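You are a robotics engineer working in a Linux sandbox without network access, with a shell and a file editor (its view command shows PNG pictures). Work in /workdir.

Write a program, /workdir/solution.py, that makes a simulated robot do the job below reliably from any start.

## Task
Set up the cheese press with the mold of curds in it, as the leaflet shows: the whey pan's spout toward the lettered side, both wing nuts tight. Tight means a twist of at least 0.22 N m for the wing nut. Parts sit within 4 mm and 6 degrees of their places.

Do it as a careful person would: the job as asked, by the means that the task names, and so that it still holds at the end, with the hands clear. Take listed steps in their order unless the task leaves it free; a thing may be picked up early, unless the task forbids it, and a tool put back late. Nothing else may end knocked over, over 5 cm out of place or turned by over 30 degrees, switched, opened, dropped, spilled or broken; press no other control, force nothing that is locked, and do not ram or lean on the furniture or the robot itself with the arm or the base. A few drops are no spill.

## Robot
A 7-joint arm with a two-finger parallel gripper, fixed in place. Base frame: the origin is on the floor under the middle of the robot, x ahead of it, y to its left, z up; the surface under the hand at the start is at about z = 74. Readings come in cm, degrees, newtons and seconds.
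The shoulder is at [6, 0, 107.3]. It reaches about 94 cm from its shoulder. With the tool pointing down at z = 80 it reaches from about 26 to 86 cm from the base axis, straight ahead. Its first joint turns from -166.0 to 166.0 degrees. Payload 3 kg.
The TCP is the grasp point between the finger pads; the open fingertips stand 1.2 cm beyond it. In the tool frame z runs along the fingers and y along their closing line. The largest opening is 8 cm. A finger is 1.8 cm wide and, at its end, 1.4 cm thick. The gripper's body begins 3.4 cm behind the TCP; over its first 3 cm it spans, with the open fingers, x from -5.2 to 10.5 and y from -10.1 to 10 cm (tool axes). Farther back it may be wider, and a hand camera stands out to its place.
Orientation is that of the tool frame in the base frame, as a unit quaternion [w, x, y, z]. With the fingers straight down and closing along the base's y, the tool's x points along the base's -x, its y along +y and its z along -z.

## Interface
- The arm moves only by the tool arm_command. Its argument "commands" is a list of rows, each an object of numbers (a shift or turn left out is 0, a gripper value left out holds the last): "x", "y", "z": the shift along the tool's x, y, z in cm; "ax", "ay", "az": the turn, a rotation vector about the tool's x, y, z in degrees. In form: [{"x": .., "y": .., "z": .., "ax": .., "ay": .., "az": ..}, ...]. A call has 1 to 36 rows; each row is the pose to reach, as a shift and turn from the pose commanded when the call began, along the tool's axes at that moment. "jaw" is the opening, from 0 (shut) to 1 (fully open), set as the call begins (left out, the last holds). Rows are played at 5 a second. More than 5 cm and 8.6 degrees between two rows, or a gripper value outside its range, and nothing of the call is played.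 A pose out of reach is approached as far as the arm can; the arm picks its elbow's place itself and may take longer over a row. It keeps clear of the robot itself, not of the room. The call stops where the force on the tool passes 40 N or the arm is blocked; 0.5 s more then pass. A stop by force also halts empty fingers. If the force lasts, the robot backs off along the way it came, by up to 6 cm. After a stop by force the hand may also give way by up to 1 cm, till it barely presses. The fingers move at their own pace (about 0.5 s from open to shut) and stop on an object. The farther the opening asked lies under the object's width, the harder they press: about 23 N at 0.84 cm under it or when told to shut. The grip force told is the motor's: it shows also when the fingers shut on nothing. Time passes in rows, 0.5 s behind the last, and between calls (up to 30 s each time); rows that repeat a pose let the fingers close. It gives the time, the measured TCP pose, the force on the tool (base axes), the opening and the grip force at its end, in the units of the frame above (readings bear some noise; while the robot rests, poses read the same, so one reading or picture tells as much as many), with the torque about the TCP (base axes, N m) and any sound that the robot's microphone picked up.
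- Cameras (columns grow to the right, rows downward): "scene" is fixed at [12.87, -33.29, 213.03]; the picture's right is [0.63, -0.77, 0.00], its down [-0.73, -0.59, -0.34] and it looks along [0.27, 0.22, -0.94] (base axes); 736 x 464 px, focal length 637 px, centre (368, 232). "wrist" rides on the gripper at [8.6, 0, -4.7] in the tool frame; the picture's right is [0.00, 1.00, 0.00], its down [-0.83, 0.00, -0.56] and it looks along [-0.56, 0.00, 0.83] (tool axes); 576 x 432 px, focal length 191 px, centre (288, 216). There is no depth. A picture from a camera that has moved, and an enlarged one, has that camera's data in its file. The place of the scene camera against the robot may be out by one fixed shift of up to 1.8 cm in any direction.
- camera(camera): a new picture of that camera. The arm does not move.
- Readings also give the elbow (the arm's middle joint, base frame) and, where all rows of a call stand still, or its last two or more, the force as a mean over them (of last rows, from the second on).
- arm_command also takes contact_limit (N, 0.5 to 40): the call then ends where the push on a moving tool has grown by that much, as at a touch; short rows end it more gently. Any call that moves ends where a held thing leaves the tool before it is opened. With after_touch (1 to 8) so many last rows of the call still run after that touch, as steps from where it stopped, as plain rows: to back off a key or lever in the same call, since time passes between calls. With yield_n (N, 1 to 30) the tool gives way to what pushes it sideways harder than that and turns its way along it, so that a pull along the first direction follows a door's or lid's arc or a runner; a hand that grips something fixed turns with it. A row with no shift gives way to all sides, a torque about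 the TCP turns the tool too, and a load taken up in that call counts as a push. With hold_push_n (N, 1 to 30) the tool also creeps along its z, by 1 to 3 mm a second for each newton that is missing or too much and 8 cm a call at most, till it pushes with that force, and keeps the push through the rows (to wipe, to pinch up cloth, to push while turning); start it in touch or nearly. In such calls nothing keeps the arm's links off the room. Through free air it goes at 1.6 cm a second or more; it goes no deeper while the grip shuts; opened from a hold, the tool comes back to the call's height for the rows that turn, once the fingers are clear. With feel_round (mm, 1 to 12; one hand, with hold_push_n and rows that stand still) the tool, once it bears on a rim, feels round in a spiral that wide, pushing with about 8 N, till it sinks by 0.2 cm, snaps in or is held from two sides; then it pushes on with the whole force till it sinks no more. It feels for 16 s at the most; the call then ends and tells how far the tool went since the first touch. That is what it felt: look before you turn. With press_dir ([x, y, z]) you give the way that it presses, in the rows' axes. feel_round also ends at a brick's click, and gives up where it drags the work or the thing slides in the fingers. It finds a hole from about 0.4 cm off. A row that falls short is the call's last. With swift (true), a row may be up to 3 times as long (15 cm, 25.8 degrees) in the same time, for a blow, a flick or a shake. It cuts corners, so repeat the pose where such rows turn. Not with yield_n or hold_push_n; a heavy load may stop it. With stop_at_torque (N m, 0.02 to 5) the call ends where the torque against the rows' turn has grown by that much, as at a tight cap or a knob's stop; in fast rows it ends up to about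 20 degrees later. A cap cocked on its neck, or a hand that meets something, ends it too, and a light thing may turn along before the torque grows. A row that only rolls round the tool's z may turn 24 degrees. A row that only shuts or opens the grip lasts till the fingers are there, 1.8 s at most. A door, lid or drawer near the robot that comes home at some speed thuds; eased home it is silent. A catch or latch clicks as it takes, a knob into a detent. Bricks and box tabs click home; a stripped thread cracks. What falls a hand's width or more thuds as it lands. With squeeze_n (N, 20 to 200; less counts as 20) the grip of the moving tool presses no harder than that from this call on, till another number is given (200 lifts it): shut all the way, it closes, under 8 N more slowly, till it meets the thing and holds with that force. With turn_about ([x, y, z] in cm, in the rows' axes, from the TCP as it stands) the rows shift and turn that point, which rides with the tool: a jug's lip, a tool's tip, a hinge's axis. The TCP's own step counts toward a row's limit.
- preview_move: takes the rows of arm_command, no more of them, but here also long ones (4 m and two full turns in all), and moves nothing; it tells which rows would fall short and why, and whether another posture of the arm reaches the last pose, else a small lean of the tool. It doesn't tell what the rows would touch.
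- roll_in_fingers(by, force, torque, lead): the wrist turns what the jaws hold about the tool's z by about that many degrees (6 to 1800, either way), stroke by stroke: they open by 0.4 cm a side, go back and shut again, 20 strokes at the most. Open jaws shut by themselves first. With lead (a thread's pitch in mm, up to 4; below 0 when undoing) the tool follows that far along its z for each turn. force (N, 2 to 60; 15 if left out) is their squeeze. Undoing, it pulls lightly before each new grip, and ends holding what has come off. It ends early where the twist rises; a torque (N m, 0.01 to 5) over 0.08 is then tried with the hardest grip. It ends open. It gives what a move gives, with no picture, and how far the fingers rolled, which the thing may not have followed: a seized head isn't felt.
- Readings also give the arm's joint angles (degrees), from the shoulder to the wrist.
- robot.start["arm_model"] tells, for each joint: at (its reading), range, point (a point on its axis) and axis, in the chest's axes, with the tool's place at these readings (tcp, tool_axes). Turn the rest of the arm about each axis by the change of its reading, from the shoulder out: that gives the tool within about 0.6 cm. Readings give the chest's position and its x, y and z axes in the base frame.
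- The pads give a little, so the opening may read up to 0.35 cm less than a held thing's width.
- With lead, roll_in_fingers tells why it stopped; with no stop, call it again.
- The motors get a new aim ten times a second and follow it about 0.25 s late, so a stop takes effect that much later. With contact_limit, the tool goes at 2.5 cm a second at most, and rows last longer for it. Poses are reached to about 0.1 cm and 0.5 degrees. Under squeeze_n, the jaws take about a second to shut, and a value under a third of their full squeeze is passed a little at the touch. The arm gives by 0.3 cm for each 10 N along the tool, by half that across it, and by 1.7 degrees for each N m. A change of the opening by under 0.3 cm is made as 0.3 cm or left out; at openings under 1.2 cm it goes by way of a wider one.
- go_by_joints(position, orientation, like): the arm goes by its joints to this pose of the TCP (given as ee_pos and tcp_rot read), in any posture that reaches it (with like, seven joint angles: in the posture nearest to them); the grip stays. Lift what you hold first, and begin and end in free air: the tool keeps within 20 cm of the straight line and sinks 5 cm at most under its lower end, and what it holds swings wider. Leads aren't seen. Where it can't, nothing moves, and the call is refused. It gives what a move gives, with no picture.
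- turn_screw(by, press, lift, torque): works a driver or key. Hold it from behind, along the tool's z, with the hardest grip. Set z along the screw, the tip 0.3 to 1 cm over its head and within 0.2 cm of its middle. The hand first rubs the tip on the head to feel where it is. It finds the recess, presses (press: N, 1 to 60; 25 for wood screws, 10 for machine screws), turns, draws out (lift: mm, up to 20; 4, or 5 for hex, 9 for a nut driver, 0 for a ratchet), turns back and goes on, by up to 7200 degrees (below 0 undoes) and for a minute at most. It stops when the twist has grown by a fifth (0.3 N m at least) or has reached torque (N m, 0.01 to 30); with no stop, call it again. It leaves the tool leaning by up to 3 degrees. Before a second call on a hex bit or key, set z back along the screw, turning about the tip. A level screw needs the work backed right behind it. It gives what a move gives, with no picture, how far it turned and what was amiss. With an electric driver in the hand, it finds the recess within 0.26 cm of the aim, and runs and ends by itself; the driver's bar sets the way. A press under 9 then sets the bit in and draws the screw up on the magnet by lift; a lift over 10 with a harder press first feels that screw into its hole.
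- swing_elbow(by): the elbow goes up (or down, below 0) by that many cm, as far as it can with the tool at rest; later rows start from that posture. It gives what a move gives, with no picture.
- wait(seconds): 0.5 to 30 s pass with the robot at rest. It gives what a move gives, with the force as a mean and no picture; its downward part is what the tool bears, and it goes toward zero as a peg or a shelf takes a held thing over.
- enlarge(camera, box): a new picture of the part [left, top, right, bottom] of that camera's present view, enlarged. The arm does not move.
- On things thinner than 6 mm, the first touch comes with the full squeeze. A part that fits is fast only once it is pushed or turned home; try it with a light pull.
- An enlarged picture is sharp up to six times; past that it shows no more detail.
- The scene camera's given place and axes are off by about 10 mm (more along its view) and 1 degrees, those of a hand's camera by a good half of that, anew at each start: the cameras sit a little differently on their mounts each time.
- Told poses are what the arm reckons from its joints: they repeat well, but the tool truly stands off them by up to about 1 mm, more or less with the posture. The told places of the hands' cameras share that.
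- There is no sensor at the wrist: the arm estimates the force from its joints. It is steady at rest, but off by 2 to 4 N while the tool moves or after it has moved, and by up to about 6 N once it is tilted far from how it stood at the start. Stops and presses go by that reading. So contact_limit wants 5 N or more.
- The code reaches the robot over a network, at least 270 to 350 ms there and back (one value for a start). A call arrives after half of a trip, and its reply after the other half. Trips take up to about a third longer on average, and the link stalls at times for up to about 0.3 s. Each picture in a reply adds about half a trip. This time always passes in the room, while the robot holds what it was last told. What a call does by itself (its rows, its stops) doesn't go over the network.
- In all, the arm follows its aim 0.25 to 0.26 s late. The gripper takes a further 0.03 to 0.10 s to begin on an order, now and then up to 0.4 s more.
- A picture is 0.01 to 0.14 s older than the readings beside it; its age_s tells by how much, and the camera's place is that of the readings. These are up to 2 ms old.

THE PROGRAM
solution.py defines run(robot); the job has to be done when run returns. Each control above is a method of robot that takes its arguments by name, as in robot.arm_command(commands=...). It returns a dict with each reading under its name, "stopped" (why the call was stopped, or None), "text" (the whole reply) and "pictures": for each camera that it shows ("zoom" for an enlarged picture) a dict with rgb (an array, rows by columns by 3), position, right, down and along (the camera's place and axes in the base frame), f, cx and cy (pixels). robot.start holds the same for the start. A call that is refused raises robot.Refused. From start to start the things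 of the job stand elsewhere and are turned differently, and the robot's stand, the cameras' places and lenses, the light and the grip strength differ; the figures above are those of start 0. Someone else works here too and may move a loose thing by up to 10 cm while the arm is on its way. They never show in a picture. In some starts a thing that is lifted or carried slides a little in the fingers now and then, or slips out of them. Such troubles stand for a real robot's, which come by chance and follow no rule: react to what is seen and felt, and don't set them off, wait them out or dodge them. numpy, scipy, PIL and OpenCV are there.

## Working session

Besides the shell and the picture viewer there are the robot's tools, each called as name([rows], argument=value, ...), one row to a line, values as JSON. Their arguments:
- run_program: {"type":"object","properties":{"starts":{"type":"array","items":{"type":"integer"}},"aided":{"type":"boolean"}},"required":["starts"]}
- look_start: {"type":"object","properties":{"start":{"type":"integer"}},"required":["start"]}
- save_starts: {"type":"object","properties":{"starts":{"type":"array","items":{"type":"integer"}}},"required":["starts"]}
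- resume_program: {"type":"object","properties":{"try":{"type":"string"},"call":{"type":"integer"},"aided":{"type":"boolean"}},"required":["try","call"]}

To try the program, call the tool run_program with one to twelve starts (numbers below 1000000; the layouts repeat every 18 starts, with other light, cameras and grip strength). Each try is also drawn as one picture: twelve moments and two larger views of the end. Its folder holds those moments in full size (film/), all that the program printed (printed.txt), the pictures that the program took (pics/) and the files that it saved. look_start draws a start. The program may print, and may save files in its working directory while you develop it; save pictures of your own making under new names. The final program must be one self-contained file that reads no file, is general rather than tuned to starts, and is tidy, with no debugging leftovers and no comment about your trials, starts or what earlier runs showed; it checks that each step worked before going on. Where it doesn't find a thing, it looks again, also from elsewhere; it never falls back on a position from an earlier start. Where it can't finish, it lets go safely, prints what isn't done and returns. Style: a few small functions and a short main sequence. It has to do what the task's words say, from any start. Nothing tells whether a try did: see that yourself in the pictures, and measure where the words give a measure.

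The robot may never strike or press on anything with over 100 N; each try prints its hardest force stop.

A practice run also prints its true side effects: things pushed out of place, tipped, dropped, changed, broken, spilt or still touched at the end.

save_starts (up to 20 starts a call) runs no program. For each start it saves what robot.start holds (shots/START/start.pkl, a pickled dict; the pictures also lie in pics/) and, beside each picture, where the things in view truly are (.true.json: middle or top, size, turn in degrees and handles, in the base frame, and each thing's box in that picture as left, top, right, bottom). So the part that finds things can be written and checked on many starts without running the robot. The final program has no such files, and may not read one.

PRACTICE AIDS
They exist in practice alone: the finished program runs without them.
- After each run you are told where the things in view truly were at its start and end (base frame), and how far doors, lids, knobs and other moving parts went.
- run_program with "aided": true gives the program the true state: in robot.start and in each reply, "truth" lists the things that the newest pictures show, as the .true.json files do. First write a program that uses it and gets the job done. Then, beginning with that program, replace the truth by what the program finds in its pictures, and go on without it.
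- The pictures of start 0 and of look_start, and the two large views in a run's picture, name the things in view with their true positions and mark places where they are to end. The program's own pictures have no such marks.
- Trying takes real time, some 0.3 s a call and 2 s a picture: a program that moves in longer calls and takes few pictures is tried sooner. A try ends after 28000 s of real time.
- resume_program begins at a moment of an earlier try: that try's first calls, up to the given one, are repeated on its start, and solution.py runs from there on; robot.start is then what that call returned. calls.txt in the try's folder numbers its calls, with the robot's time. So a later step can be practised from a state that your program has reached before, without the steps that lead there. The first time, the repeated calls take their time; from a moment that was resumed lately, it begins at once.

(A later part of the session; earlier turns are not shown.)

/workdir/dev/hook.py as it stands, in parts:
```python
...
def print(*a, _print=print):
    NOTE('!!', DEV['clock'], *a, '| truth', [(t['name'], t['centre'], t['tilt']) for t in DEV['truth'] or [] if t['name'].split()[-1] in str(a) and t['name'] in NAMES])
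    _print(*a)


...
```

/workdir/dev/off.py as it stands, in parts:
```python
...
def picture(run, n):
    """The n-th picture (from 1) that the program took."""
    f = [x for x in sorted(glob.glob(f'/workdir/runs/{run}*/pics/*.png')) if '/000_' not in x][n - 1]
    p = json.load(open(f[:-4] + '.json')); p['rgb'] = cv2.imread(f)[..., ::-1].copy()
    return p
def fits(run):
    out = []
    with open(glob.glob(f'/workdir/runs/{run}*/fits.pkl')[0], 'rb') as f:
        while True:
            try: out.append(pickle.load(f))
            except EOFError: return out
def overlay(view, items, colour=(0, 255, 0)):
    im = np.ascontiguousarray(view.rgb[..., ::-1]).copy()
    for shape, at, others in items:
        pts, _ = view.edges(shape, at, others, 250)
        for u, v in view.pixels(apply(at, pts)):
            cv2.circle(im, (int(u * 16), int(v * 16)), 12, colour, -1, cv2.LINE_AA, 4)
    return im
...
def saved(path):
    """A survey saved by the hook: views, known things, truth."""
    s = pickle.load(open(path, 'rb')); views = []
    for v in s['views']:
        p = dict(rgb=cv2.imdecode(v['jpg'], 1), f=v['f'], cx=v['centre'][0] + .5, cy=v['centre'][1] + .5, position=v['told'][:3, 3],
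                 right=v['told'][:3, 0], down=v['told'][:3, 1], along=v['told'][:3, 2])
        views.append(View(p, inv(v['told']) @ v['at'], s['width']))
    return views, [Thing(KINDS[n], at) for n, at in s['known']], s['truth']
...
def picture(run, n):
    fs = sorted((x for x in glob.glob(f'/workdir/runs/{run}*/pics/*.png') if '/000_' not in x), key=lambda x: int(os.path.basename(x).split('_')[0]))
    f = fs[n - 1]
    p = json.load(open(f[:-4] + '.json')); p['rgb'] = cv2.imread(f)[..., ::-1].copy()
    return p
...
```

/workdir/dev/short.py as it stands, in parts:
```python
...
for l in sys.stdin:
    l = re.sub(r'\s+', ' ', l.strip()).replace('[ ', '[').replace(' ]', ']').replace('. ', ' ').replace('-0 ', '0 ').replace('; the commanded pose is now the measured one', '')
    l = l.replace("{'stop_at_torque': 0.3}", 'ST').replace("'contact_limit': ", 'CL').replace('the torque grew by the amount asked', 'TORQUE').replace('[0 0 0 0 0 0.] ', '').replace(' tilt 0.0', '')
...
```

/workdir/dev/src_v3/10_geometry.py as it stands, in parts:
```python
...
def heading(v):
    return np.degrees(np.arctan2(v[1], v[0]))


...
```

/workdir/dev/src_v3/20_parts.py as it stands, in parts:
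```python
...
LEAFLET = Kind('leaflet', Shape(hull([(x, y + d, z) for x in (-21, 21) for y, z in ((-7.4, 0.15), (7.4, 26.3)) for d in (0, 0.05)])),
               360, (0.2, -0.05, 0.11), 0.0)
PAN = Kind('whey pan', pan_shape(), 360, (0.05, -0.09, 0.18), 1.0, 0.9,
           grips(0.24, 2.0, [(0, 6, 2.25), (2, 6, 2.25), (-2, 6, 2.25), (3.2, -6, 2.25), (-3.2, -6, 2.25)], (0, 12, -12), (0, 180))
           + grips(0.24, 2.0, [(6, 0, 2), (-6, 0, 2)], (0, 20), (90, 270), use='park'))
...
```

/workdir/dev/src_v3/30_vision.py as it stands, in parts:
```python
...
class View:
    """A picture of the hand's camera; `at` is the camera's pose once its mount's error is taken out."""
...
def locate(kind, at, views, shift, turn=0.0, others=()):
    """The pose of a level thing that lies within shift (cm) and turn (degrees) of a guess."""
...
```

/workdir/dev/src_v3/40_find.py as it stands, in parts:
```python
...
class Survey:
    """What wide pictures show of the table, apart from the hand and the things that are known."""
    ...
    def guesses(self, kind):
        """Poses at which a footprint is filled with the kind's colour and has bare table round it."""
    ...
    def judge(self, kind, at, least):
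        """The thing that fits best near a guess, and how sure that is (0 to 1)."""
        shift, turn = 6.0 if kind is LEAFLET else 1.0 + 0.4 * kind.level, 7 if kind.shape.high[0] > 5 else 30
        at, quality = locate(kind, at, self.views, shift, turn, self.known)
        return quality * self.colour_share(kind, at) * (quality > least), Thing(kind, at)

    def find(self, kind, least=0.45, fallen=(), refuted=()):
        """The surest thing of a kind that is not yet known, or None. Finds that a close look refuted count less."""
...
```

```bash
cd /workdir; cat dev/hook.py 2>/dev/null || ls dev; ls runs | tail -40; df -h . | tail -1
```

```text
# ================================================================ development only
import pickle, time, base64, traceback
np.set_printoptions(precision=2, suppress=True, linewidth=200)
DEV = dict(all={}, calls=0, pics=0, truth=None, robot=None, job=None, clock=0)
NAMES = {'cheese press': PRESS, 'whey pan': PAN, 'cheese mold': MOLD, 'follower disc': FOLLOWER, 'pusher block': PUSHER,
         'pressure bar': PRESSURE_BAR, 'press spring': SPRING, 'top bar': TOP_BAR, 'wing nut': NUT}


def NOTE(*a):
    with open('log.txt', 'a') as f:
        f.write(' '.join(str(round(float(v), 2) if isinstance(v, (float, np.floating)) else v) for v in a) + '\n')


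def true_pose(t):
    at = pose(*t['centre'][:2], t['foot_top_z'][0], rz=t['yaw'])
    return at @ pose(0, {'cheese press': -0.25, 'whey pan': 1.65}.get(t['name'], 0))


class Spy:
    def __init__(self, robot):
        self._r, self.start, self.Refused = robot, robot.start, robot.Refused
        DEV['truth'] = robot.start.get('truth')

    def __getattr__(self, name):
        def call(**k):
            try:
                r = getattr(self._r, name)(**k)
            except self._r.Refused as e:
                NOTE('   REFUSED', name, e)
                raise
            DEV['calls'] += 1
            if r.get('truth'):
                DEV['truth'] = r['truth']
                DEV['all'].update({(t['name'], *np.round(t['centre'][:2])): t for t in r['truth']})
            if r.get('pictures'):
                DEV['pics'] += 1
                for p in r['pictures'].values():
                    p['n'] = DEV['pics']
            if 'ee_pos' in r:
                DEV['clock'], DEV['width'] = r['clock'], r['grip_width']
                o = {a: (round(b, 2) if isinstance(b, float) else b) for a, b in k.items() if a not in ('commands', 'position', 'orientation', 'like')}
                d = np.array(list(k['commands'][-1].values())) if 'commands' in k else ''
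                NOTE(f"   #{DEV['calls']} {r['clock']:.0f}s", name[:3], len(k.get('commands', [])), d, o or '', '->', np.array(r['ee_pos']), 'F', np.array(r['contact_force']).round(1),
                     'M', np.array(r['moment']), 'w', r['grip_width'], r['finger_force'], np.round(r['joint angles']).astype(int) if name == 'go_by_joints' or len(k.get('commands', [])) > 7 else round(r['joint angles'][6]),
                     (r['stopped'] or '').replace('the force on the tool changed by as much as was asked', 'TOUCH')[:60], [l for l in r['text'].split('\n') if ':' not in l[:45] or 'sound' in l or 'heard' in l] or '')
            return r
        return call


_view_init = View.__init__
def _vi(self, picture, mount, opening):
    _view_init(self, picture, mount, opening)
    self.n = picture.get('n', 0)
View.__init__ = _vi


def overlay(view, items, name):
    im = np.ascontiguousarray(view.rgb[..., ::-1]).copy()
    for shape, at, others in items:
        pts, _ = view.edges(shape, at, others, 250)
        for u, v in view.pixels(apply(at, pts)):
            cv2.circle(im, (int(u * 16), int(v * 16)), 12, (0, 255, 0), -1, cv2.LINE_AA, 4)
    cv2.imwrite(name, im)


_fit = fit
def fit(shape, at, views, spread=LEVEL, reach=0.3, others=(), pivot=None, mount=None):
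    now, q = _fit(shape, at, views, spread, reach, others, pivot, mount)
    if DEV.get('quiet'):
        return now, q
    name = next((n for n, k in NAMES.items() if k.shape is shape or any(f.name == k.name and f.shape is shape for f in FALLEN)), 'other')
    ts = [t for t in DEV['truth'] or [] if t['name'] == name]
    err = ''
    if ts:
        t = min(ts, key=lambda t: np.linalg.norm(true_pose(t)[:3, 3] - now[:3, 3]))
        err = ('err', now[:3, 3] - true_pose(t)[:3, 3], round(wrap(heading(now[:2, 0]) - t['yaw'], NAMES[name].period or 1e-9), 1), 'true tilt', t['tilt'])
    p = at if pivot is None else pivot
    NOTE(f' fit p{views[-1].n}', name, 'q', q, 'at', now[:3, 3], 'tilt', np.degrees(np.arccos(min(1, now[2, 2]))), 'moved', unpose(inv(p) @ now @ inv(at) @ p), *err,
         *(('mount', unpose(mount)) if mount is not None else ()))
    DEV['ov'] = DEV.get('ov', 0) + 1
    with open('fits.pkl', 'ab') as f:
        pickle.dump(dict(name=name, at=now, n=views[-1].n, width=DEV.get('width', 8), mount=inv(views[-1].told) @ views[-1].at, spread=spread, pivot=p, q=q), f)
    if DEV.get('overlays', q < 0.55): overlay(views[-1], [(shape, now, others)], f"ov{views[-1].n:03d}_{DEV['ov']:03d}_{name.split()[-1]}.jpg")
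    return now, q


_sinit = Survey.__init__
def _si(self, views, known):
    DEV['sv'] = DEV.get('sv', 0) + 1
    pickle.dump(dict(views=[dict(jpg=cv2.imencode('.png', v.rgb)[1], told=v.told, at=v.at, f=v.f, centre=v.centre) for v in views], width=DEV.get('width', 8),
                     known=[(t.kind.name, t.at) for t in known], truth=list(DEV['all'].values())), open(f"sv{DEV['sv']}.pkl", 'wb'))
    NOTE(' SURVEY', DEV['sv'])
    _sinit(self, views, known)
Survey.__init__ = _si
_find = Survey.find
def find(self, kind, *a):
    DEV['quiet'] = True
    thing = _find(self, kind, *a)
    DEV['quiet'] = False
    ts = [true_pose(t) for t in DEV['truth'] or [] if NAMES.get(t['name']) is kind]
    NOTE(' FIND', kind.name, f'LYING{FALLEN.index(thing.kind)}' if thing and thing.kind is not kind else '', *((thing.at[:2, 3], round(heading(thing.at[:2, 0])), 'err', min([np.linalg.norm(t[:2, 3] - thing.at[:2, 3]) for t in ts] + [99.0])) if thing else ('NONE',)), *(['TRUE', [(t['centre'], t['tilt']) for t in DEV['truth'] or [] if NAMES.get(t['name']) is kind], 0] if len(a) > 1 else []))
    return thing
Survey.find = find


def print(*a, _print=print):
    NOTE('!!', DEV['clock'], *a, '| truth', [(t['name'], t['centre'], t['tilt']) for t in DEV['truth'] or [] if t['name'].split()[-1] in str(a) and t['name'] in NAMES])
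    _print(*a)


def logged(name):
    inner = getattr(Job, name)
    def outer(self, *a):
        NOTE('>', name, *[f'{x.thing.kind.name} g{x.thing.kind.grips.index(x.grip)} {x.grip.use} cost {x.cost:.1f} sw {x.pick.swivel}' if isinstance(x, Plan) else x.name if isinstance(x, Kind) else '' for x in a])
        r = inner(self, *a)
        if name in ('find_parts', 'put', 'start_nut', 'run_down'):
            checkpoint(self, name + str(sum(t.seated for t in self.things)))
        return r
    setattr(Job, name, outer)
for _n in 'find_parts run_down reach rake park put start_nut recover seek tighten turn_nut withdraw'.split():
    if hasattr(Job, _n): logged(_n)


def checkpoint(job, tag):
    state = dict(mount=job.arm.mount, bias=job.arm.bias, scenery=job.scenery.astype(np.float16), top=np.packbits(job.top), things=[(t.kind.name + (str(FALLEN.index(t.kind)) if t.kind in FALLEN else ''), t.at, t.seated) for t in job.things],
                 held=job.things.index(job.held) if job.held else None, hold=job.hold, calls=DEV['calls'], at=job.arm.at, opening=job.opening,
                 start={k: v for k, v in job.arm.robot.start.items() if k in ('arm_model', 'chest position')}, f=job.arm.lens['f'])
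    pickle.dump(state, open(f'cp_{tag}.pkl', 'wb'))
    NOTE('== checkpoint', tag, 'call', DEV['calls'], 'clock', DEV['clock'], 'real', round(time.time() - DEV['t0']))


def restore(robot, blob):
    s = pickle.loads(base64.b64decode(blob))
    reading = robot.wait(seconds=0.5)
    robot.start = {**reading, **s['start'], 'pictures': robot.camera(camera='wrist')['pictures']}
    job = Job(robot)
    job.arm.mount[:], job.arm.bias, job.scenery, job.hold = s['mount'], s['bias'], s['scenery'].astype(float), s['hold']
    job.top, job.opening = np.unpackbits(s['top'])[:AWAY.size].reshape(AWAY.shape) > 0, s['opening']
    kinds = {k.name: k for k in [*NAMES.values(), LEAFLET]}
    kinds.update({k.name + str(n): k for n, k in enumerate(FALLEN)})
    job.things = [Thing(kinds[n], at, seated) for n, at, seated in s['things']]
    job.press = next(t for t in job.things if t.kind is PRESS)
    job.held = None if s['held'] is None else job.things[s['held']]
    return job


_run = run
def run(robot):
    DEV['t0'] = time.time()
    robot = Spy(robot)
    try:
        main(robot)
    except Exception:
        NOTE('!! CRASH', traceback.format_exc())
        print('CRASH', traceback.format_exc()[-120:])
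    pickle.dump(DEV['truth'], open('truth_end.pkl', 'wb'))


def carry_on(job, steps=STEPS, tighten=True):
    try:
        for step in steps:
            job.insist(job.install, f'the {step[0].name} is not in its place', step)
        if tighten:
            job.insist(job.tighten, 'the wing nuts are not tight')
        print('DONE')
    except Trouble as trouble:
        print(f'Not done: {trouble}.')
    job.withdraw()
020_start32
021_start27
022_start28
022_start29
022_start30
022_start31
022_start32
022_start33
022_start34
022_start35
023_start29
024_start29
025_start36
025_start38
025_start40
025_start41
025_start44
025_start48
025_start49
025_start50
025_start51
025_start52
026_start38
027_start38
028_start48
029_start48
030_start48
031_start48
032_start48
033_start54
033_start55
033_start57
033_start59
033_start60
033_start61
033_start63
033_start64
033_start65
033_start67
033_start71
/dev/vda        252G  5.7G   76G   7% /
```

```bash
cd /workdir; head -120 runs/033_start61/log.txt | grep -v '^   #' | cut -c1-220; cat > dev/t15.py <<'E'
exec(open('/workdir/dev/off.py').read())
fs=[f for f in fits('033_start61') if f['name']=='whey pan']
ims=[]
for f in fs[:6]:
    v=View(picture('033_start61',f['n']),f['mount'],f['width'])
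    ims.append(np.hstack([v.rgb[...,::-1],overlay(v,[(PAN.shape,f['at'],())])]))
    print(f['n'],f['q'])
cv2.imwrite('dev/a.png',np.vstack([ims[0],ims[1],ims[2]]))
E
python3 dev/t15.py
```

```text
 SURVEY 1
 FIND press  [39.36 42.  ] -49 err 0.57
 fit p15 cheese press q 0.89 at [39.72 41.8  74.  ] tilt 0.0 moved [-0.03  0.14  0.    0.    0.   -0.19] err [-0.09  0.16  0.  ] 0.4 true tilt 0 mount [ 0.29  0.18  0.14 -0.01 -0.56 -0.1 ]
 fit p15 cheese press q 0.89 at [39.72 41.8  74.  ] tilt 0.0 moved [ 0. -0.  0.  0.  0. -0.] err [-0.09  0.16  0.  ] 0.3 true tilt 0 mount [ 0.29  0.19  0.14 -0.01 -0.56 -0.1 ]
 fit p15 cheese press q 0.89 at [39.71 41.8  74.  ] tilt 0.0 moved [-0. -0.  0.  0.  0. -0.] err [-0.09  0.16  0.  ] 0.3 true tilt 0 mount [ 0.28  0.19  0.14 -0.01 -0.56 -0.1 ]
 fit p15 cheese press q 0.55 at [39.71 41.79 74.  ] tilt 0.0 moved [-0.    0.01  0.    0.    0.   -0.01] err [-0.1   0.16  0.  ] -179.7 true tilt 0 mount [ 0.3   0.18  0.15 -0.01 -0.58 -0.11]
> find_parts
 SURVEY 2
 FIND leaflet  [85.1 31.3] -57 err 99.0
 FIND whey pan  [13.25 56.  ] -120 err 0.21
 FIND mold  [60.39 21.97] 0 err 0.13
 FIND pressure bar  [15.54 74.33] 128 err 0.28
 FIND top bar  [30.6  70.69] 131 err 0.21
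 FIND follower disc  [65.43  2.54] 0 err 0.22
 FIND pusher block  [43.37 76.47] 0 err 0.3
 FIND wing nut  [59.42 51.36] 35 err 0.18
 FIND wing nut  [75.68 15.58] 10 err 0.24
 FIND spring  [57.81 42.99] 0 err 0.13
 FIND spring  [70.95 12.28] 0 err 0.17
== checkpoint find_parts0 call 54 clock 72.6 real 141
> reach whey pan g18 seat cost 0.6 sw 0
 fit p37 whey pan q 0.69 at [13.31 55.99 74.  ] tilt 0.0 moved [-0.02 -0.03  0.   -0.    0.    0.05] err [-0.06  0.16  0.  ] -179.6 true tilt 0
 fit p38 whey pan q 0.63 at [13.26 55.97 74.  ] tilt 0.0 moved [-0.06 -0.03  0.   -0.   -0.   -0.08] err [-0.11  0.14  0.  ] -179.6 true tilt 0
 fit p39 whey pan q 0.61 at [13.21 56.05 76.95] tilt 0.92 moved [-0.03  0.04 -0.05 -0.92 -0.03 -0.13] err [-0.16  0.13  0.15] -179.5 true tilt 1
 fit p39 whey pan q 0.6 at [13.14 55.96 77.02] tilt 1.04 moved [ 0.23  0.04 -0.29 -1.02  0.2  -0.22] err [-0.23  0.03  0.22] -179.4 true tilt 1
 fit p40 whey pan q 0.62 at [ 39.61  41.87 103.11] tilt 0.97 moved [-0.05 -0.   -0.01 -0.18 -0.09  0.42] err [-0.13  0.13  0.21] -180.0 true tilt 1
 fit p40 whey pan q 0.64 at [ 39.59  41.87 103.1 ] tilt 0.79 moved [-0.1   0.03  0.02  0.02 -0.05  0.73] err [-0.14  0.13  0.2 ] 179.7 true tilt 1
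 fit p41 cheese press q 0.92 at [39.72 41.81 74.  ] tilt 0.0 moved [-0.    0.01  0.    0.    0.    0.02] err [-0.09  0.17  0.  ] 0.4 true tilt 0
> put 
 fit p42 cheese press q 0.83 at [39.74 41.74 74.  ] tilt 0.0 moved [ 0.07 -0.04  0.    0.    0.    0.02] err [-0.07  0.1   0.  ] 0.4 true tilt 0
 fit p43 whey pan q 0.68 at [39.7  41.75 79.69] tilt 0.22 moved [-0.01 -0.01  0.02  0.08  0.11  0.02] err [-0.15  0.13  0.09] 179.5 true tilt 0
 fit p43 whey pan q 0.68 at [39.7  41.76 79.68] tilt 0.11 moved [-0.03  0.    0.04  0.19  0.13  0.14] err [-0.16  0.14  0.08] 179.4 true tilt 0
seat whey pan 0.1
 fit p44 cheese press q 0.82 at [39.73 41.77 74.  ] tilt 0.0 moved [-0.02  0.02  0.    0.    0.   -0.02] err [-0.08  0.13  0.  ] 0.4 true tilt 0
 fit p45 whey pan q 0.28 at [39.64 41.87 77.38] tilt 0.0 moved [ 0.04  0.01  0.    0.    0.   -0.21] err [-0.31  0.15 -0.02] 179.3 true tilt 4
!! 155.0 Again: the whey pan is not where it was. | truth [('whey pan', [41.2, 42.8, 78.9], 4)]
> recover 
> seek whey pan
 SURVEY 3
 FIND whey pan  NONE TRUE [([41.2, 42.8, 78.9], 4)] 0
 SURVEY 4
 FIND whey pan  NONE TRUE [([41.2, 42.8, 78.9], 4)] 0
 SURVEY 5
 FIND whey pan  NONE TRUE [([41.2, 42.8, 78.9], 4)] 0
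 SURVEY 6
 FIND whey pan  NONE TRUE [([41.2, 42.8, 78.9], 4)] 0
 SURVEY 7
 FIND whey pan  NONE TRUE [([41.2, 42.8, 78.9], 4)] 0
 SURVEY 8
 FIND whey pan  NONE TRUE [([41.2, 42.8, 78.9], 4)] 0
 SURVEY 9
 FIND whey pan  NONE TRUE [([41.2, 42.8, 78.9], 4)] 0
!! 250.0 Again: the whey pan is not to be seen. | truth [('whey pan', [41.2, 42.8, 78.9], 4)]
> recover 
> seek whey pan
 SURVEY 10
 FIND whey pan  NONE TRUE [([41.2, 42.8, 78.9], 4)] 0
 SURVEY 11
 FIND whey pan  NONE TRUE [([41.2, 42.8, 78.9], 4)] 0
 SURVEY 12
 FIND whey pan  NONE TRUE [([41.2, 42.8, 78.9], 4)] 0
37 0.6850532293319702
38 0.6344488263130188
39 0.6092305183410645
39 0.6049447655677795
40 0.6175121068954468
40 0.6420460939407349
```

View /workdir/dev/a.png

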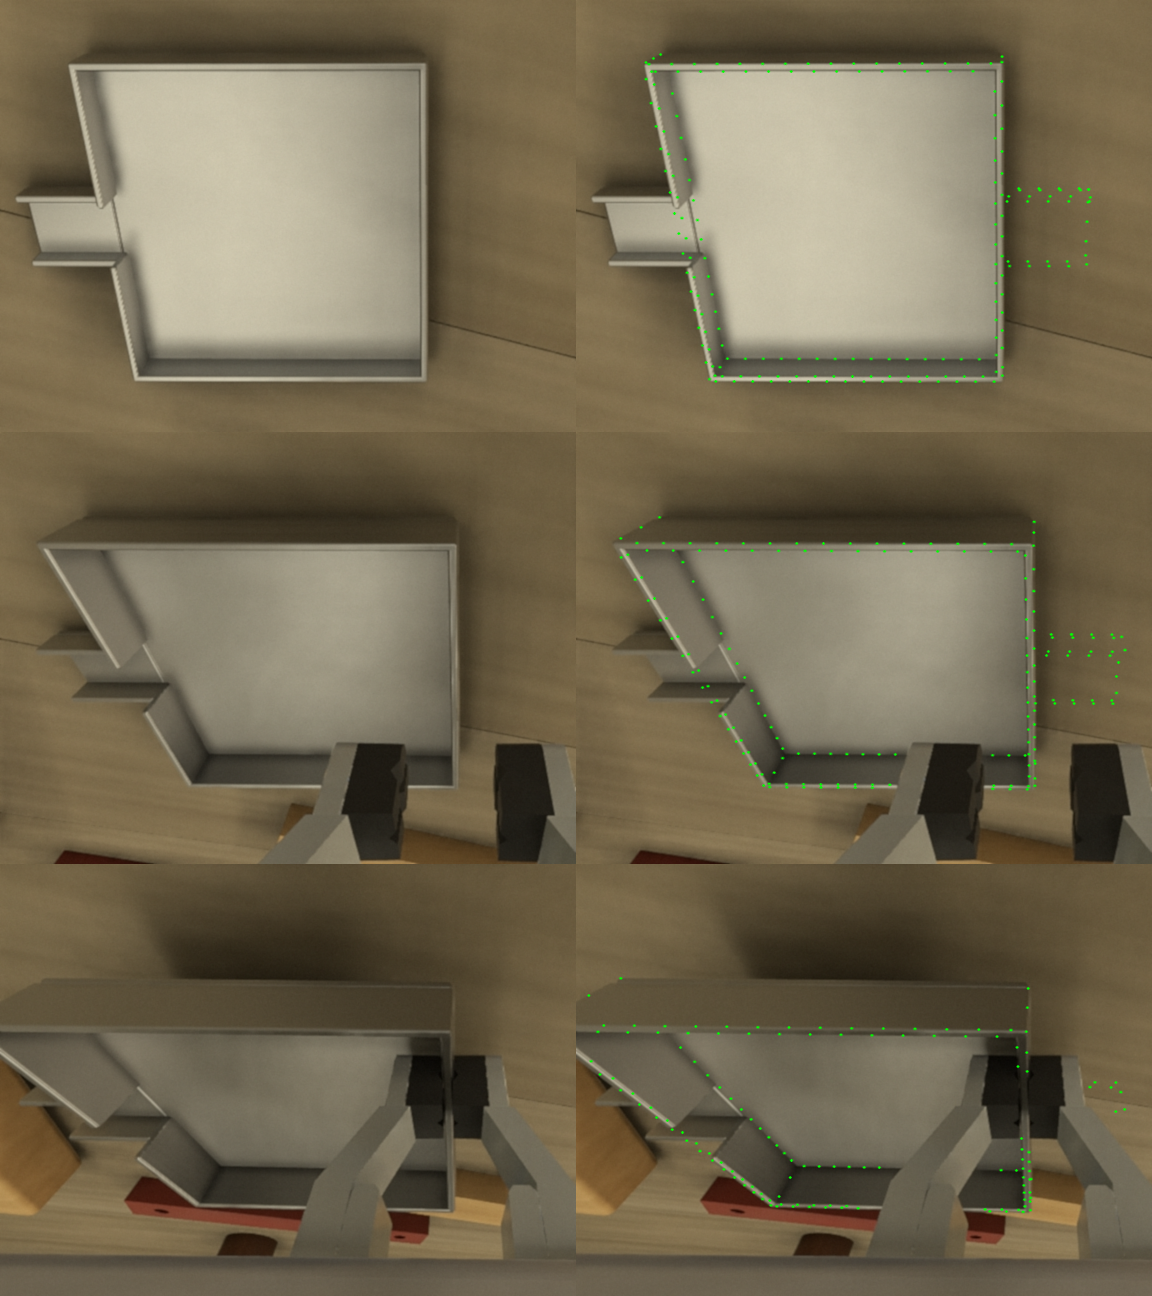

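```bash
cd /workdir; cat > dev/t16.py <<'E'
exec(open('/workdir/dev/off.py').read())
for p in sys.argv[1:]:
    v,k,t=saved(p); s=Survey(v,k); s.find(LEAFLET,0.3)
    tr=[x for x in t if x['name']=='whey pan'][0]
    print(p,tr['centre'],tr['yaw'])
    for value,at in s.guesses(PAN):
        sc,th=s.judge(PAN,at,.3)
        q=locate(PAN,at,s.views,1.4,7,s.known)[1]
        print('  ',round(value,2),at[:2,3],round(heading(at[:2,0])),'->',round(heading(th.at[:2,0])),'q',round(q,2),'score',round(float(sc),2),round(float(sc*value**.5),2))
E
python3 dev/t16.py runs/033_start61/sv2.pkl runs/033_start54/sv2.pkl runs/033_start64/sv2.pkl
```

```text
runs/033_start61/sv2.pkl [14.8, 55.0, 75.0] 60.0
   0.92 [13.2 56.4] 60 -> 61 q 0.5 score 0.41 0.39
   0.82 [13.2 56.8] -30 -> -30 q 0.53 score 0.41 0.37
   0.82 [13.6 56.4] -120 -> -120 q 0.6 score 0.48 0.43
   0.76 [12.8 56.4] 155 -> 150 q 0.58 score 0.45 0.39
   0.74 [13.2 55.6] 110 -> 121 q 0.14 score 0.0 0.0
   0.74 [13.6 56. ] -75 -> -66 q 0.1 score 0.0 0.0
runs/033_start54/sv2.pkl [39.8, 31.8, 75.0] 33.0
   0.95 [39.2 33.6] 35 -> 33 q 0.75 score 0.64 0.63
   0.86 [39.2 33.6] -145 -> -147 q 0.69 score 0.56 0.52
   0.86 [39.2 33.6] 125 -> 123 q 0.69 score 0.55 0.51
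   0.86 [39.2 34. ] -55 -> -57 q 0.69 score 0.57 0.52
   0.77 [38.8 33.2] 80 -> 91 q 0.11 score 0.0 0.0
   0.75 [39.6 34. ] -10 -> 1 q 0.11 score 0.0 0.0
runs/033_start64/sv2.pkl [53.6, 35.0, 75.0] 139.0
   0.93 [52.8 34.4] 135 -> 139 q 0.76 score 0.63 0.61
   0.87 [53.2 34.8] -40 -> -41 q 0.65 score 0.5 0.47
   0.86 [53.2 34.4] -130 -> -131 q 0.67 score 0.54 0.5
   0.86 [53.2 34.4] 50 -> 49 q 0.64 score 0.51 0.47
   0.78 [54.  34.4] -85 -> -90 q 0.15 score 0.0 0.0
   0.78 [53.2 35.6] 5 -> 3 q 0.15 score 0.0 0.0
   0.77 [53.2 34. ] -175 -> -175 q 0.15 score 0.0 0.0
```

```bash
cd /workdir; for d in runs/0{20,21,22,25,33}_*; do grep -H -E "thud|left the fingers|not in the fingers" $d/log.txt 2>/dev/null | sed -E 's/.*runs\///; s/\/log.txt//; s/; the commanded pose is now the measured one//; s/F \[.*w /w /' | cut -c1-200; done
```

```text
022_start30:   #194 321s arm 2 [0. 0. 0. 0. 0. 0.] {'jaw': 0.78} -> [45.52 64.4  90.42] w 6.15 0.0 64  ['heard: thud']
022_start31:   #182 298s arm 2 [0. 0. 0. 0. 0. 0.] {'jaw': 0.78} -> [35.88 20.42 90.32] w 6.16 0.0 2  ['heard: thud']
022_start32:   #211 353s arm 28 [ 24.19  12.84   7.9  -33.52  -0.15 103.15]  -> [ 52.48  29.12 104.51] w 7: the held thing left the tool; the commande ['heard: thud']
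022_start32:   #242 404s arm 2 [0. 0. 0. 0. 0. 0.] {'jaw': 0.78} -> [75.44 21.3  90.37] w 6.18 0.1 42  ['heard: thud']
022_start33:   #175 294s arm 2 [0. 0. 0. 0. 0. 0.] {'jaw': 0.78} -> [24.8  33.83 90.41] w 6.16 0.0 -35  ['heard: thud']
022_start35:   #259 441s arm 10 [  0.08   0.05 -26.03  -0.    -0.     0.  ]  -> [ 38.49 -25.78 104.99] w 10: the held thing left the tool; the command ['heard: thud']
025_start38:   #424 948s arm 14 [-18.86 -28.12  -0.06   0.12  -0.01  11.47]  -> [ 16.95  57.8  104.87] w 4: the held thing left the tool; the commande ['heard: thud']
025_start44:   #248 520s arm 13 [21.54 17.72  6.96  1.18  0.04 -3.76]  -> [ 43.65  41.73 104.58] w 7: the held thing left the tool; the commande ['heard: thud']
025_start44:   #380 819s arm 10 [ 12.94   0.   -22.53  -0.    -0.     0.  ]  -> [59.16 21.58 96.07] w 7: the held thing left the tool; the commande ['heard: thud']
033_start54:   #134 277s arm 22 [  9.94  45.65   2.33  15.85  -0.1  -73.03]  -> [ 46.67 -39.94 106.03] w 4: the held thing left the tool; the commande ['heard: thud']
033_start59:   #185 385s arm 10 [  9.33   1.54 -24.26   0.     0.    -0.  ]  -> [ 19.33  71.43 104.63] w 10: the held thing left the tool; the command ['heard: thud']
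033_start71:   #359 695s arm 10 [  7.99  -0.01 -24.79   0.    -0.    -0.  ]  -> [59.78 31.09 99.18] w 8: the held thing left the tool; the commande ['heard: thud']
```

```bash
cd /workdir; python3 dev/rep.py 033 | grep -v "whey pan is not to be seen" | cut -c1-260
```

```text
== 033_start54 layout 0 real ['865']
   seats -0.05 0.11 0.01 0.06 0.05 0.11 0.25 -0.03 0.02 -0.02 | twists 0.56@95.9 0.63@95.89 0.58@95.86 | strokes 23 | parks 0 rakes 0 | seeks ['follower disc', 'follower disc']
   !! 237.6 Again: the follower disc is not where it was. | truth [('follower disc', [45.2, -42.7, 75.6], 0)]
   SOUND    #134 277s   -6  75 -30] stopped in row 4: the held thing left the tool; the commande ['heard: thud']
   !! 277.2 Again: the arm did not arrive (stopped in row 4: the held thing left the tool). 
== 033_start55 layout 1 real ['784']
   seats -0.0 0.08 -0.01 0.06 0.28 -0.3 -0.3 -0.3 0.01 -0.01 | twists 0.18@96.38 0.83@95.82 0.22@95.77 0.88@95.76 0.95@95.75 0.81@95.76 | strokes 28 | parks 0 rakes 0 | seeks ['mold']
   !! 176.1 Again: the mold is not where it was. | truth [('cheese mold', [64.2, -5.5, 78.1], 0)]
== 033_start57 layout 3 real ['839']
   seats -0.02 0.04 -0.02 0.04 0.14 -0.3 -0.3 -0.05 0.01 0.02 | twists 0.64@95.8 0.73@95.77 0.7@95.76 | strokes 26 | parks 0 rakes 0 | seeks []
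    FIND press  [21.82 42.15] -37 err 1.01
== 033_start59 layout 5 real ['915']
   seats 0.04 0.07 -0.01 -0.0 0.3 -0.3 -0.3 -0.08 -0.01 0.02 | twists 1.1@95.79 0.65@95.72 0.85@95.74 | strokes 26 | parks 0 rakes 1 | seeks ['follower disc', 'pressure bar', 'wing nut']
   !! 238.6 Again: the follower disc is not where it was. | truth [('follower disc', [50.3, 12.1, 75.6], 0)]
   SOUND    #185 385s  -13  96 -47] stopped in row 10: the held thing left the tool; the command ['heard: thud']
   !! 384.7 Again: the arm did not arrive (stopped in row 10: the held thing left the tool). 
   !! 667.6 Again: the arm did not arrive (stopped in row 6: the held thing left the tool). 
== 033_start60 layout 6 real ['834']
   seats 0.02 0.07 -0.0 0.04 0.06 -0.3 -0.3 -0.05 -0.01 -0.0 | twists 0.22@95.82 0.76@95.82 0.99@95.74 0.87@95.76 | strokes 26 | parks 0 rakes 0 | seeks ['mold']
   !! 186.7 Again: the mold is not where it was. | truth [('cheese mold', [33.7, -54.1, 78.1], 0)]
== 033_start61 layout 7 real ['141']
   seats 0.1 | twists  | strokes 0 | parks 0 rakes 0 | seeks ['whey pan', 'whey pan', 'whey pan', 'whey pan', 'whey pan', 'whey pan', 'whey pan', 'whey pan', 'whey pan', 'whey pan', 'whey pan', 'whey pan', 'whey pan', 'whey pan', 'whey pan']
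   !! 155.0 Again: the whey pan is not where it was. | truth [('whey pan', [41.2, 42.8, 78.9], 4)]
   !! 1667.8 Not done: the whey pan is not in its place. | truth [('whey pan', [41.2, 42.8, 78.9], 4)]
== 033_start63 layout 9 real ['864']
   seats 0.03 0.1 0.04 0.02 0.03 -0.3 -0.3 -0.05 -0.03 -0.01 | twists 1.0@95.77 1.34@95.81 0.85@95.72 | strokes 26 | parks 0 rakes 0 | seeks ['mold']
   !! 173.7 Again: the mold is not where it was. | truth [('cheese mold', [43.2, -38.8, 78.1], 0)]
== 033_start64 layout 10 real ['916']
   seats -0.01 0.08 0.03 0.03 -0.01 6.5 6.49 -0.3 -0.3 -0.3 -0.01 0.02 | twists 0.77@95.82 0.84@95.76 0.73@95.77 | strokes 26 | parks 0 rakes 0 | seeks ['spring', 'spring']
   !! 421.6 Again: the spring is not between the fingers. | truth [('press spring', [79.7, -28.9, 75.7], 0), ('press spring', [72.6, -1.8, 75.7], 0)]
    FIND spring LYING0 [100.89  37.41] 3 err 48.35 TRUE [([79.7, -28.9, 75.7], 0), ([72.6, -1.8, 75.7], 0)] 0
   !! 494.8 Again: the spring cannot be reached. | truth [('press spring', [61.8, 10.6, 92.5], 0), ('press spring', [72.6, -1.8, 75.7], 0)]
== 033_start65 layout 11 real ['815']
   seats -0.04 0.08 -0.03 -0.0 -0.01 -0.3 -0.3 -0.05 -0.01 0.02 | twists 0.78@95.79 0.66@95.71 0.73@95.75 | strokes 26 | parks 0 rakes 0 | seeks ['mold']
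   !! 175.1 Again: the mold is not where it was. | truth [('cheese mold', [45.7, 27.5, 78.1], 0)]
== 033_start67 layout 13 real ['818']
   seats 0.06 0.06 -0.04 -0.04 0.01 -0.3 -0.3 -0.12 0.01 -0.03 | twists 0.82@95.78 0.69@95.75 0.78@95.7 0.6@95.71 | strokes 28 | parks 0 rakes 0 | seeks []
== 033_start71 layout 17 real ['1004']
   seats 0.02 0.12 -0.01 0.05 0.07 -0.3 -0.3 -0.01 -0.01 0.02 | twists 0.47@95.83 0.76@95.78 0.54@95.77 | strokes 26 | parks 0 rakes 0 | seeks ['mold', 'mold', 'mold', 'follower disc', 'pressure bar', 'top bar', 'wing nut']
   !! 183.2 Again: the arm did not arrive (stopped in row 7: the held thing left the tool). 
   !! 215.6 Again: the arm did not arrive (stopped in row 6: the held thing left the tool). 
   !! 238.1 Again: the mold is not where it was. | truth [('cheese mold', [64.7, 3.5, 78.1], 0)]
   !! 337.3 Again: the arm did not arrive (stopped in row 3: the held thing left the tool). 
   !! 485.4 Again: the arm did not arrive (stopped in row 5: the held thing left the tool). 
   SOUND    #359 695s  94 10 75 36] stopped in row 8: the held thing left the tool; the commande ['heard: thud']
   !! 695.4 Again: the arm did not arrive (stopped in row 8: the held thing left the tool). 
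   !! 944.1 Again: the wing nut is not where it was. | truth [('wing nut', [38.1, -36.6, 75.2], 0)]
```

```bash
cd /workdir; cat dev/short.py; grep -n "^seat\|^> \|^!!" runs/033_start64/log.txt | sed -n 1,60p | cut -c1-150
```

```text
import sys, re
for l in sys.stdin:
    l = re.sub(r'\s+', ' ', l.strip()).replace('[ ', '[').replace(' ]', ']').replace('. ', ' ').replace('-0 ', '0 ').replace('; the commanded pose is now the measured one', '')
    l = l.replace("{'stop_at_torque': 0.3}", 'ST').replace("'contact_limit': ", 'CL').replace('the torque grew by the amount asked', 'TORQUE').replace('[0 0 0 0 0 0.] ', '').replace(' tilt 0.0', '')
    print(l[:int(sys.argv[1]) if len(sys.argv) > 1 else 170])
20:> find_parts
40:> reach whey pan g18 seat cost 0.7 sw 0
58:> put 
65:seat whey pan -0.01
71:> reach mold g1 seat cost 0.1 sw 0
91:> put 
98:seat mold 0.08
104:> reach follower disc g2 seat cost 0.4 sw 0
124:> put 
131:seat follower disc 0.03
137:> reach pusher block g6 seat cost 1.6 sw 0
158:> put 
165:seat pusher block 0.03
171:> reach pressure bar g1 seat cost 0.7 sw 0
192:> put 
198:seat pressure bar -0.01
204:> reach spring g0 seat cost 0.0 sw 0
214:!! 421.6 Again: the spring is not between the fingers. | truth [('press spring', [79.7, -28.9, 75.7], 0), ('press spring', [72.6, -1.8, 75.7], 0)]
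215:> recover 
218:> seek spring
223:> reach spring g2 seat cost 0.3 sw 0
241:> put 
248:seat spring 6.5
256:seat spring 6.49
264:seat spring -0.3
270:!! 494.8 Again: the spring cannot be reached. | truth [('press spring', [61.8, 10.6, 92.5], 0), ('press spring', [72.6, -1.8, 75.7], 0)]
271:> recover 
274:> seek spring
279:> reach spring g1 seat cost 0.5 sw 0
297:> put 
304:seat spring -0.3
310:> reach top bar g1 seat cost 1.1 sw -25
331:> put 
338:seat top bar -0.3
344:> reach wing nut g0 seat cost 0.2 sw 0
364:> start_nut 
373:seat wing nut -0.01
378:> run_down 
379:> turn_nut 
387:> turn_nut 
395:> turn_nut 
403:> turn_nut 
411:> turn_nut 
419:> turn_nut 
427:> turn_nut 
435:> turn_nut 
443:> turn_nut 
451:> turn_nut 
460:> reach wing nut g0 seat cost 0.2 sw 0
479:> start_nut 
488:seat wing nut 0.02
493:> run_down 
494:> turn_nut 
502:> turn_nut 
510:> turn_nut 
518:> turn_nut 
526:> turn_nut 
534:> turn_nut 
542:> turn_nut 
550:> turn_nut 
```

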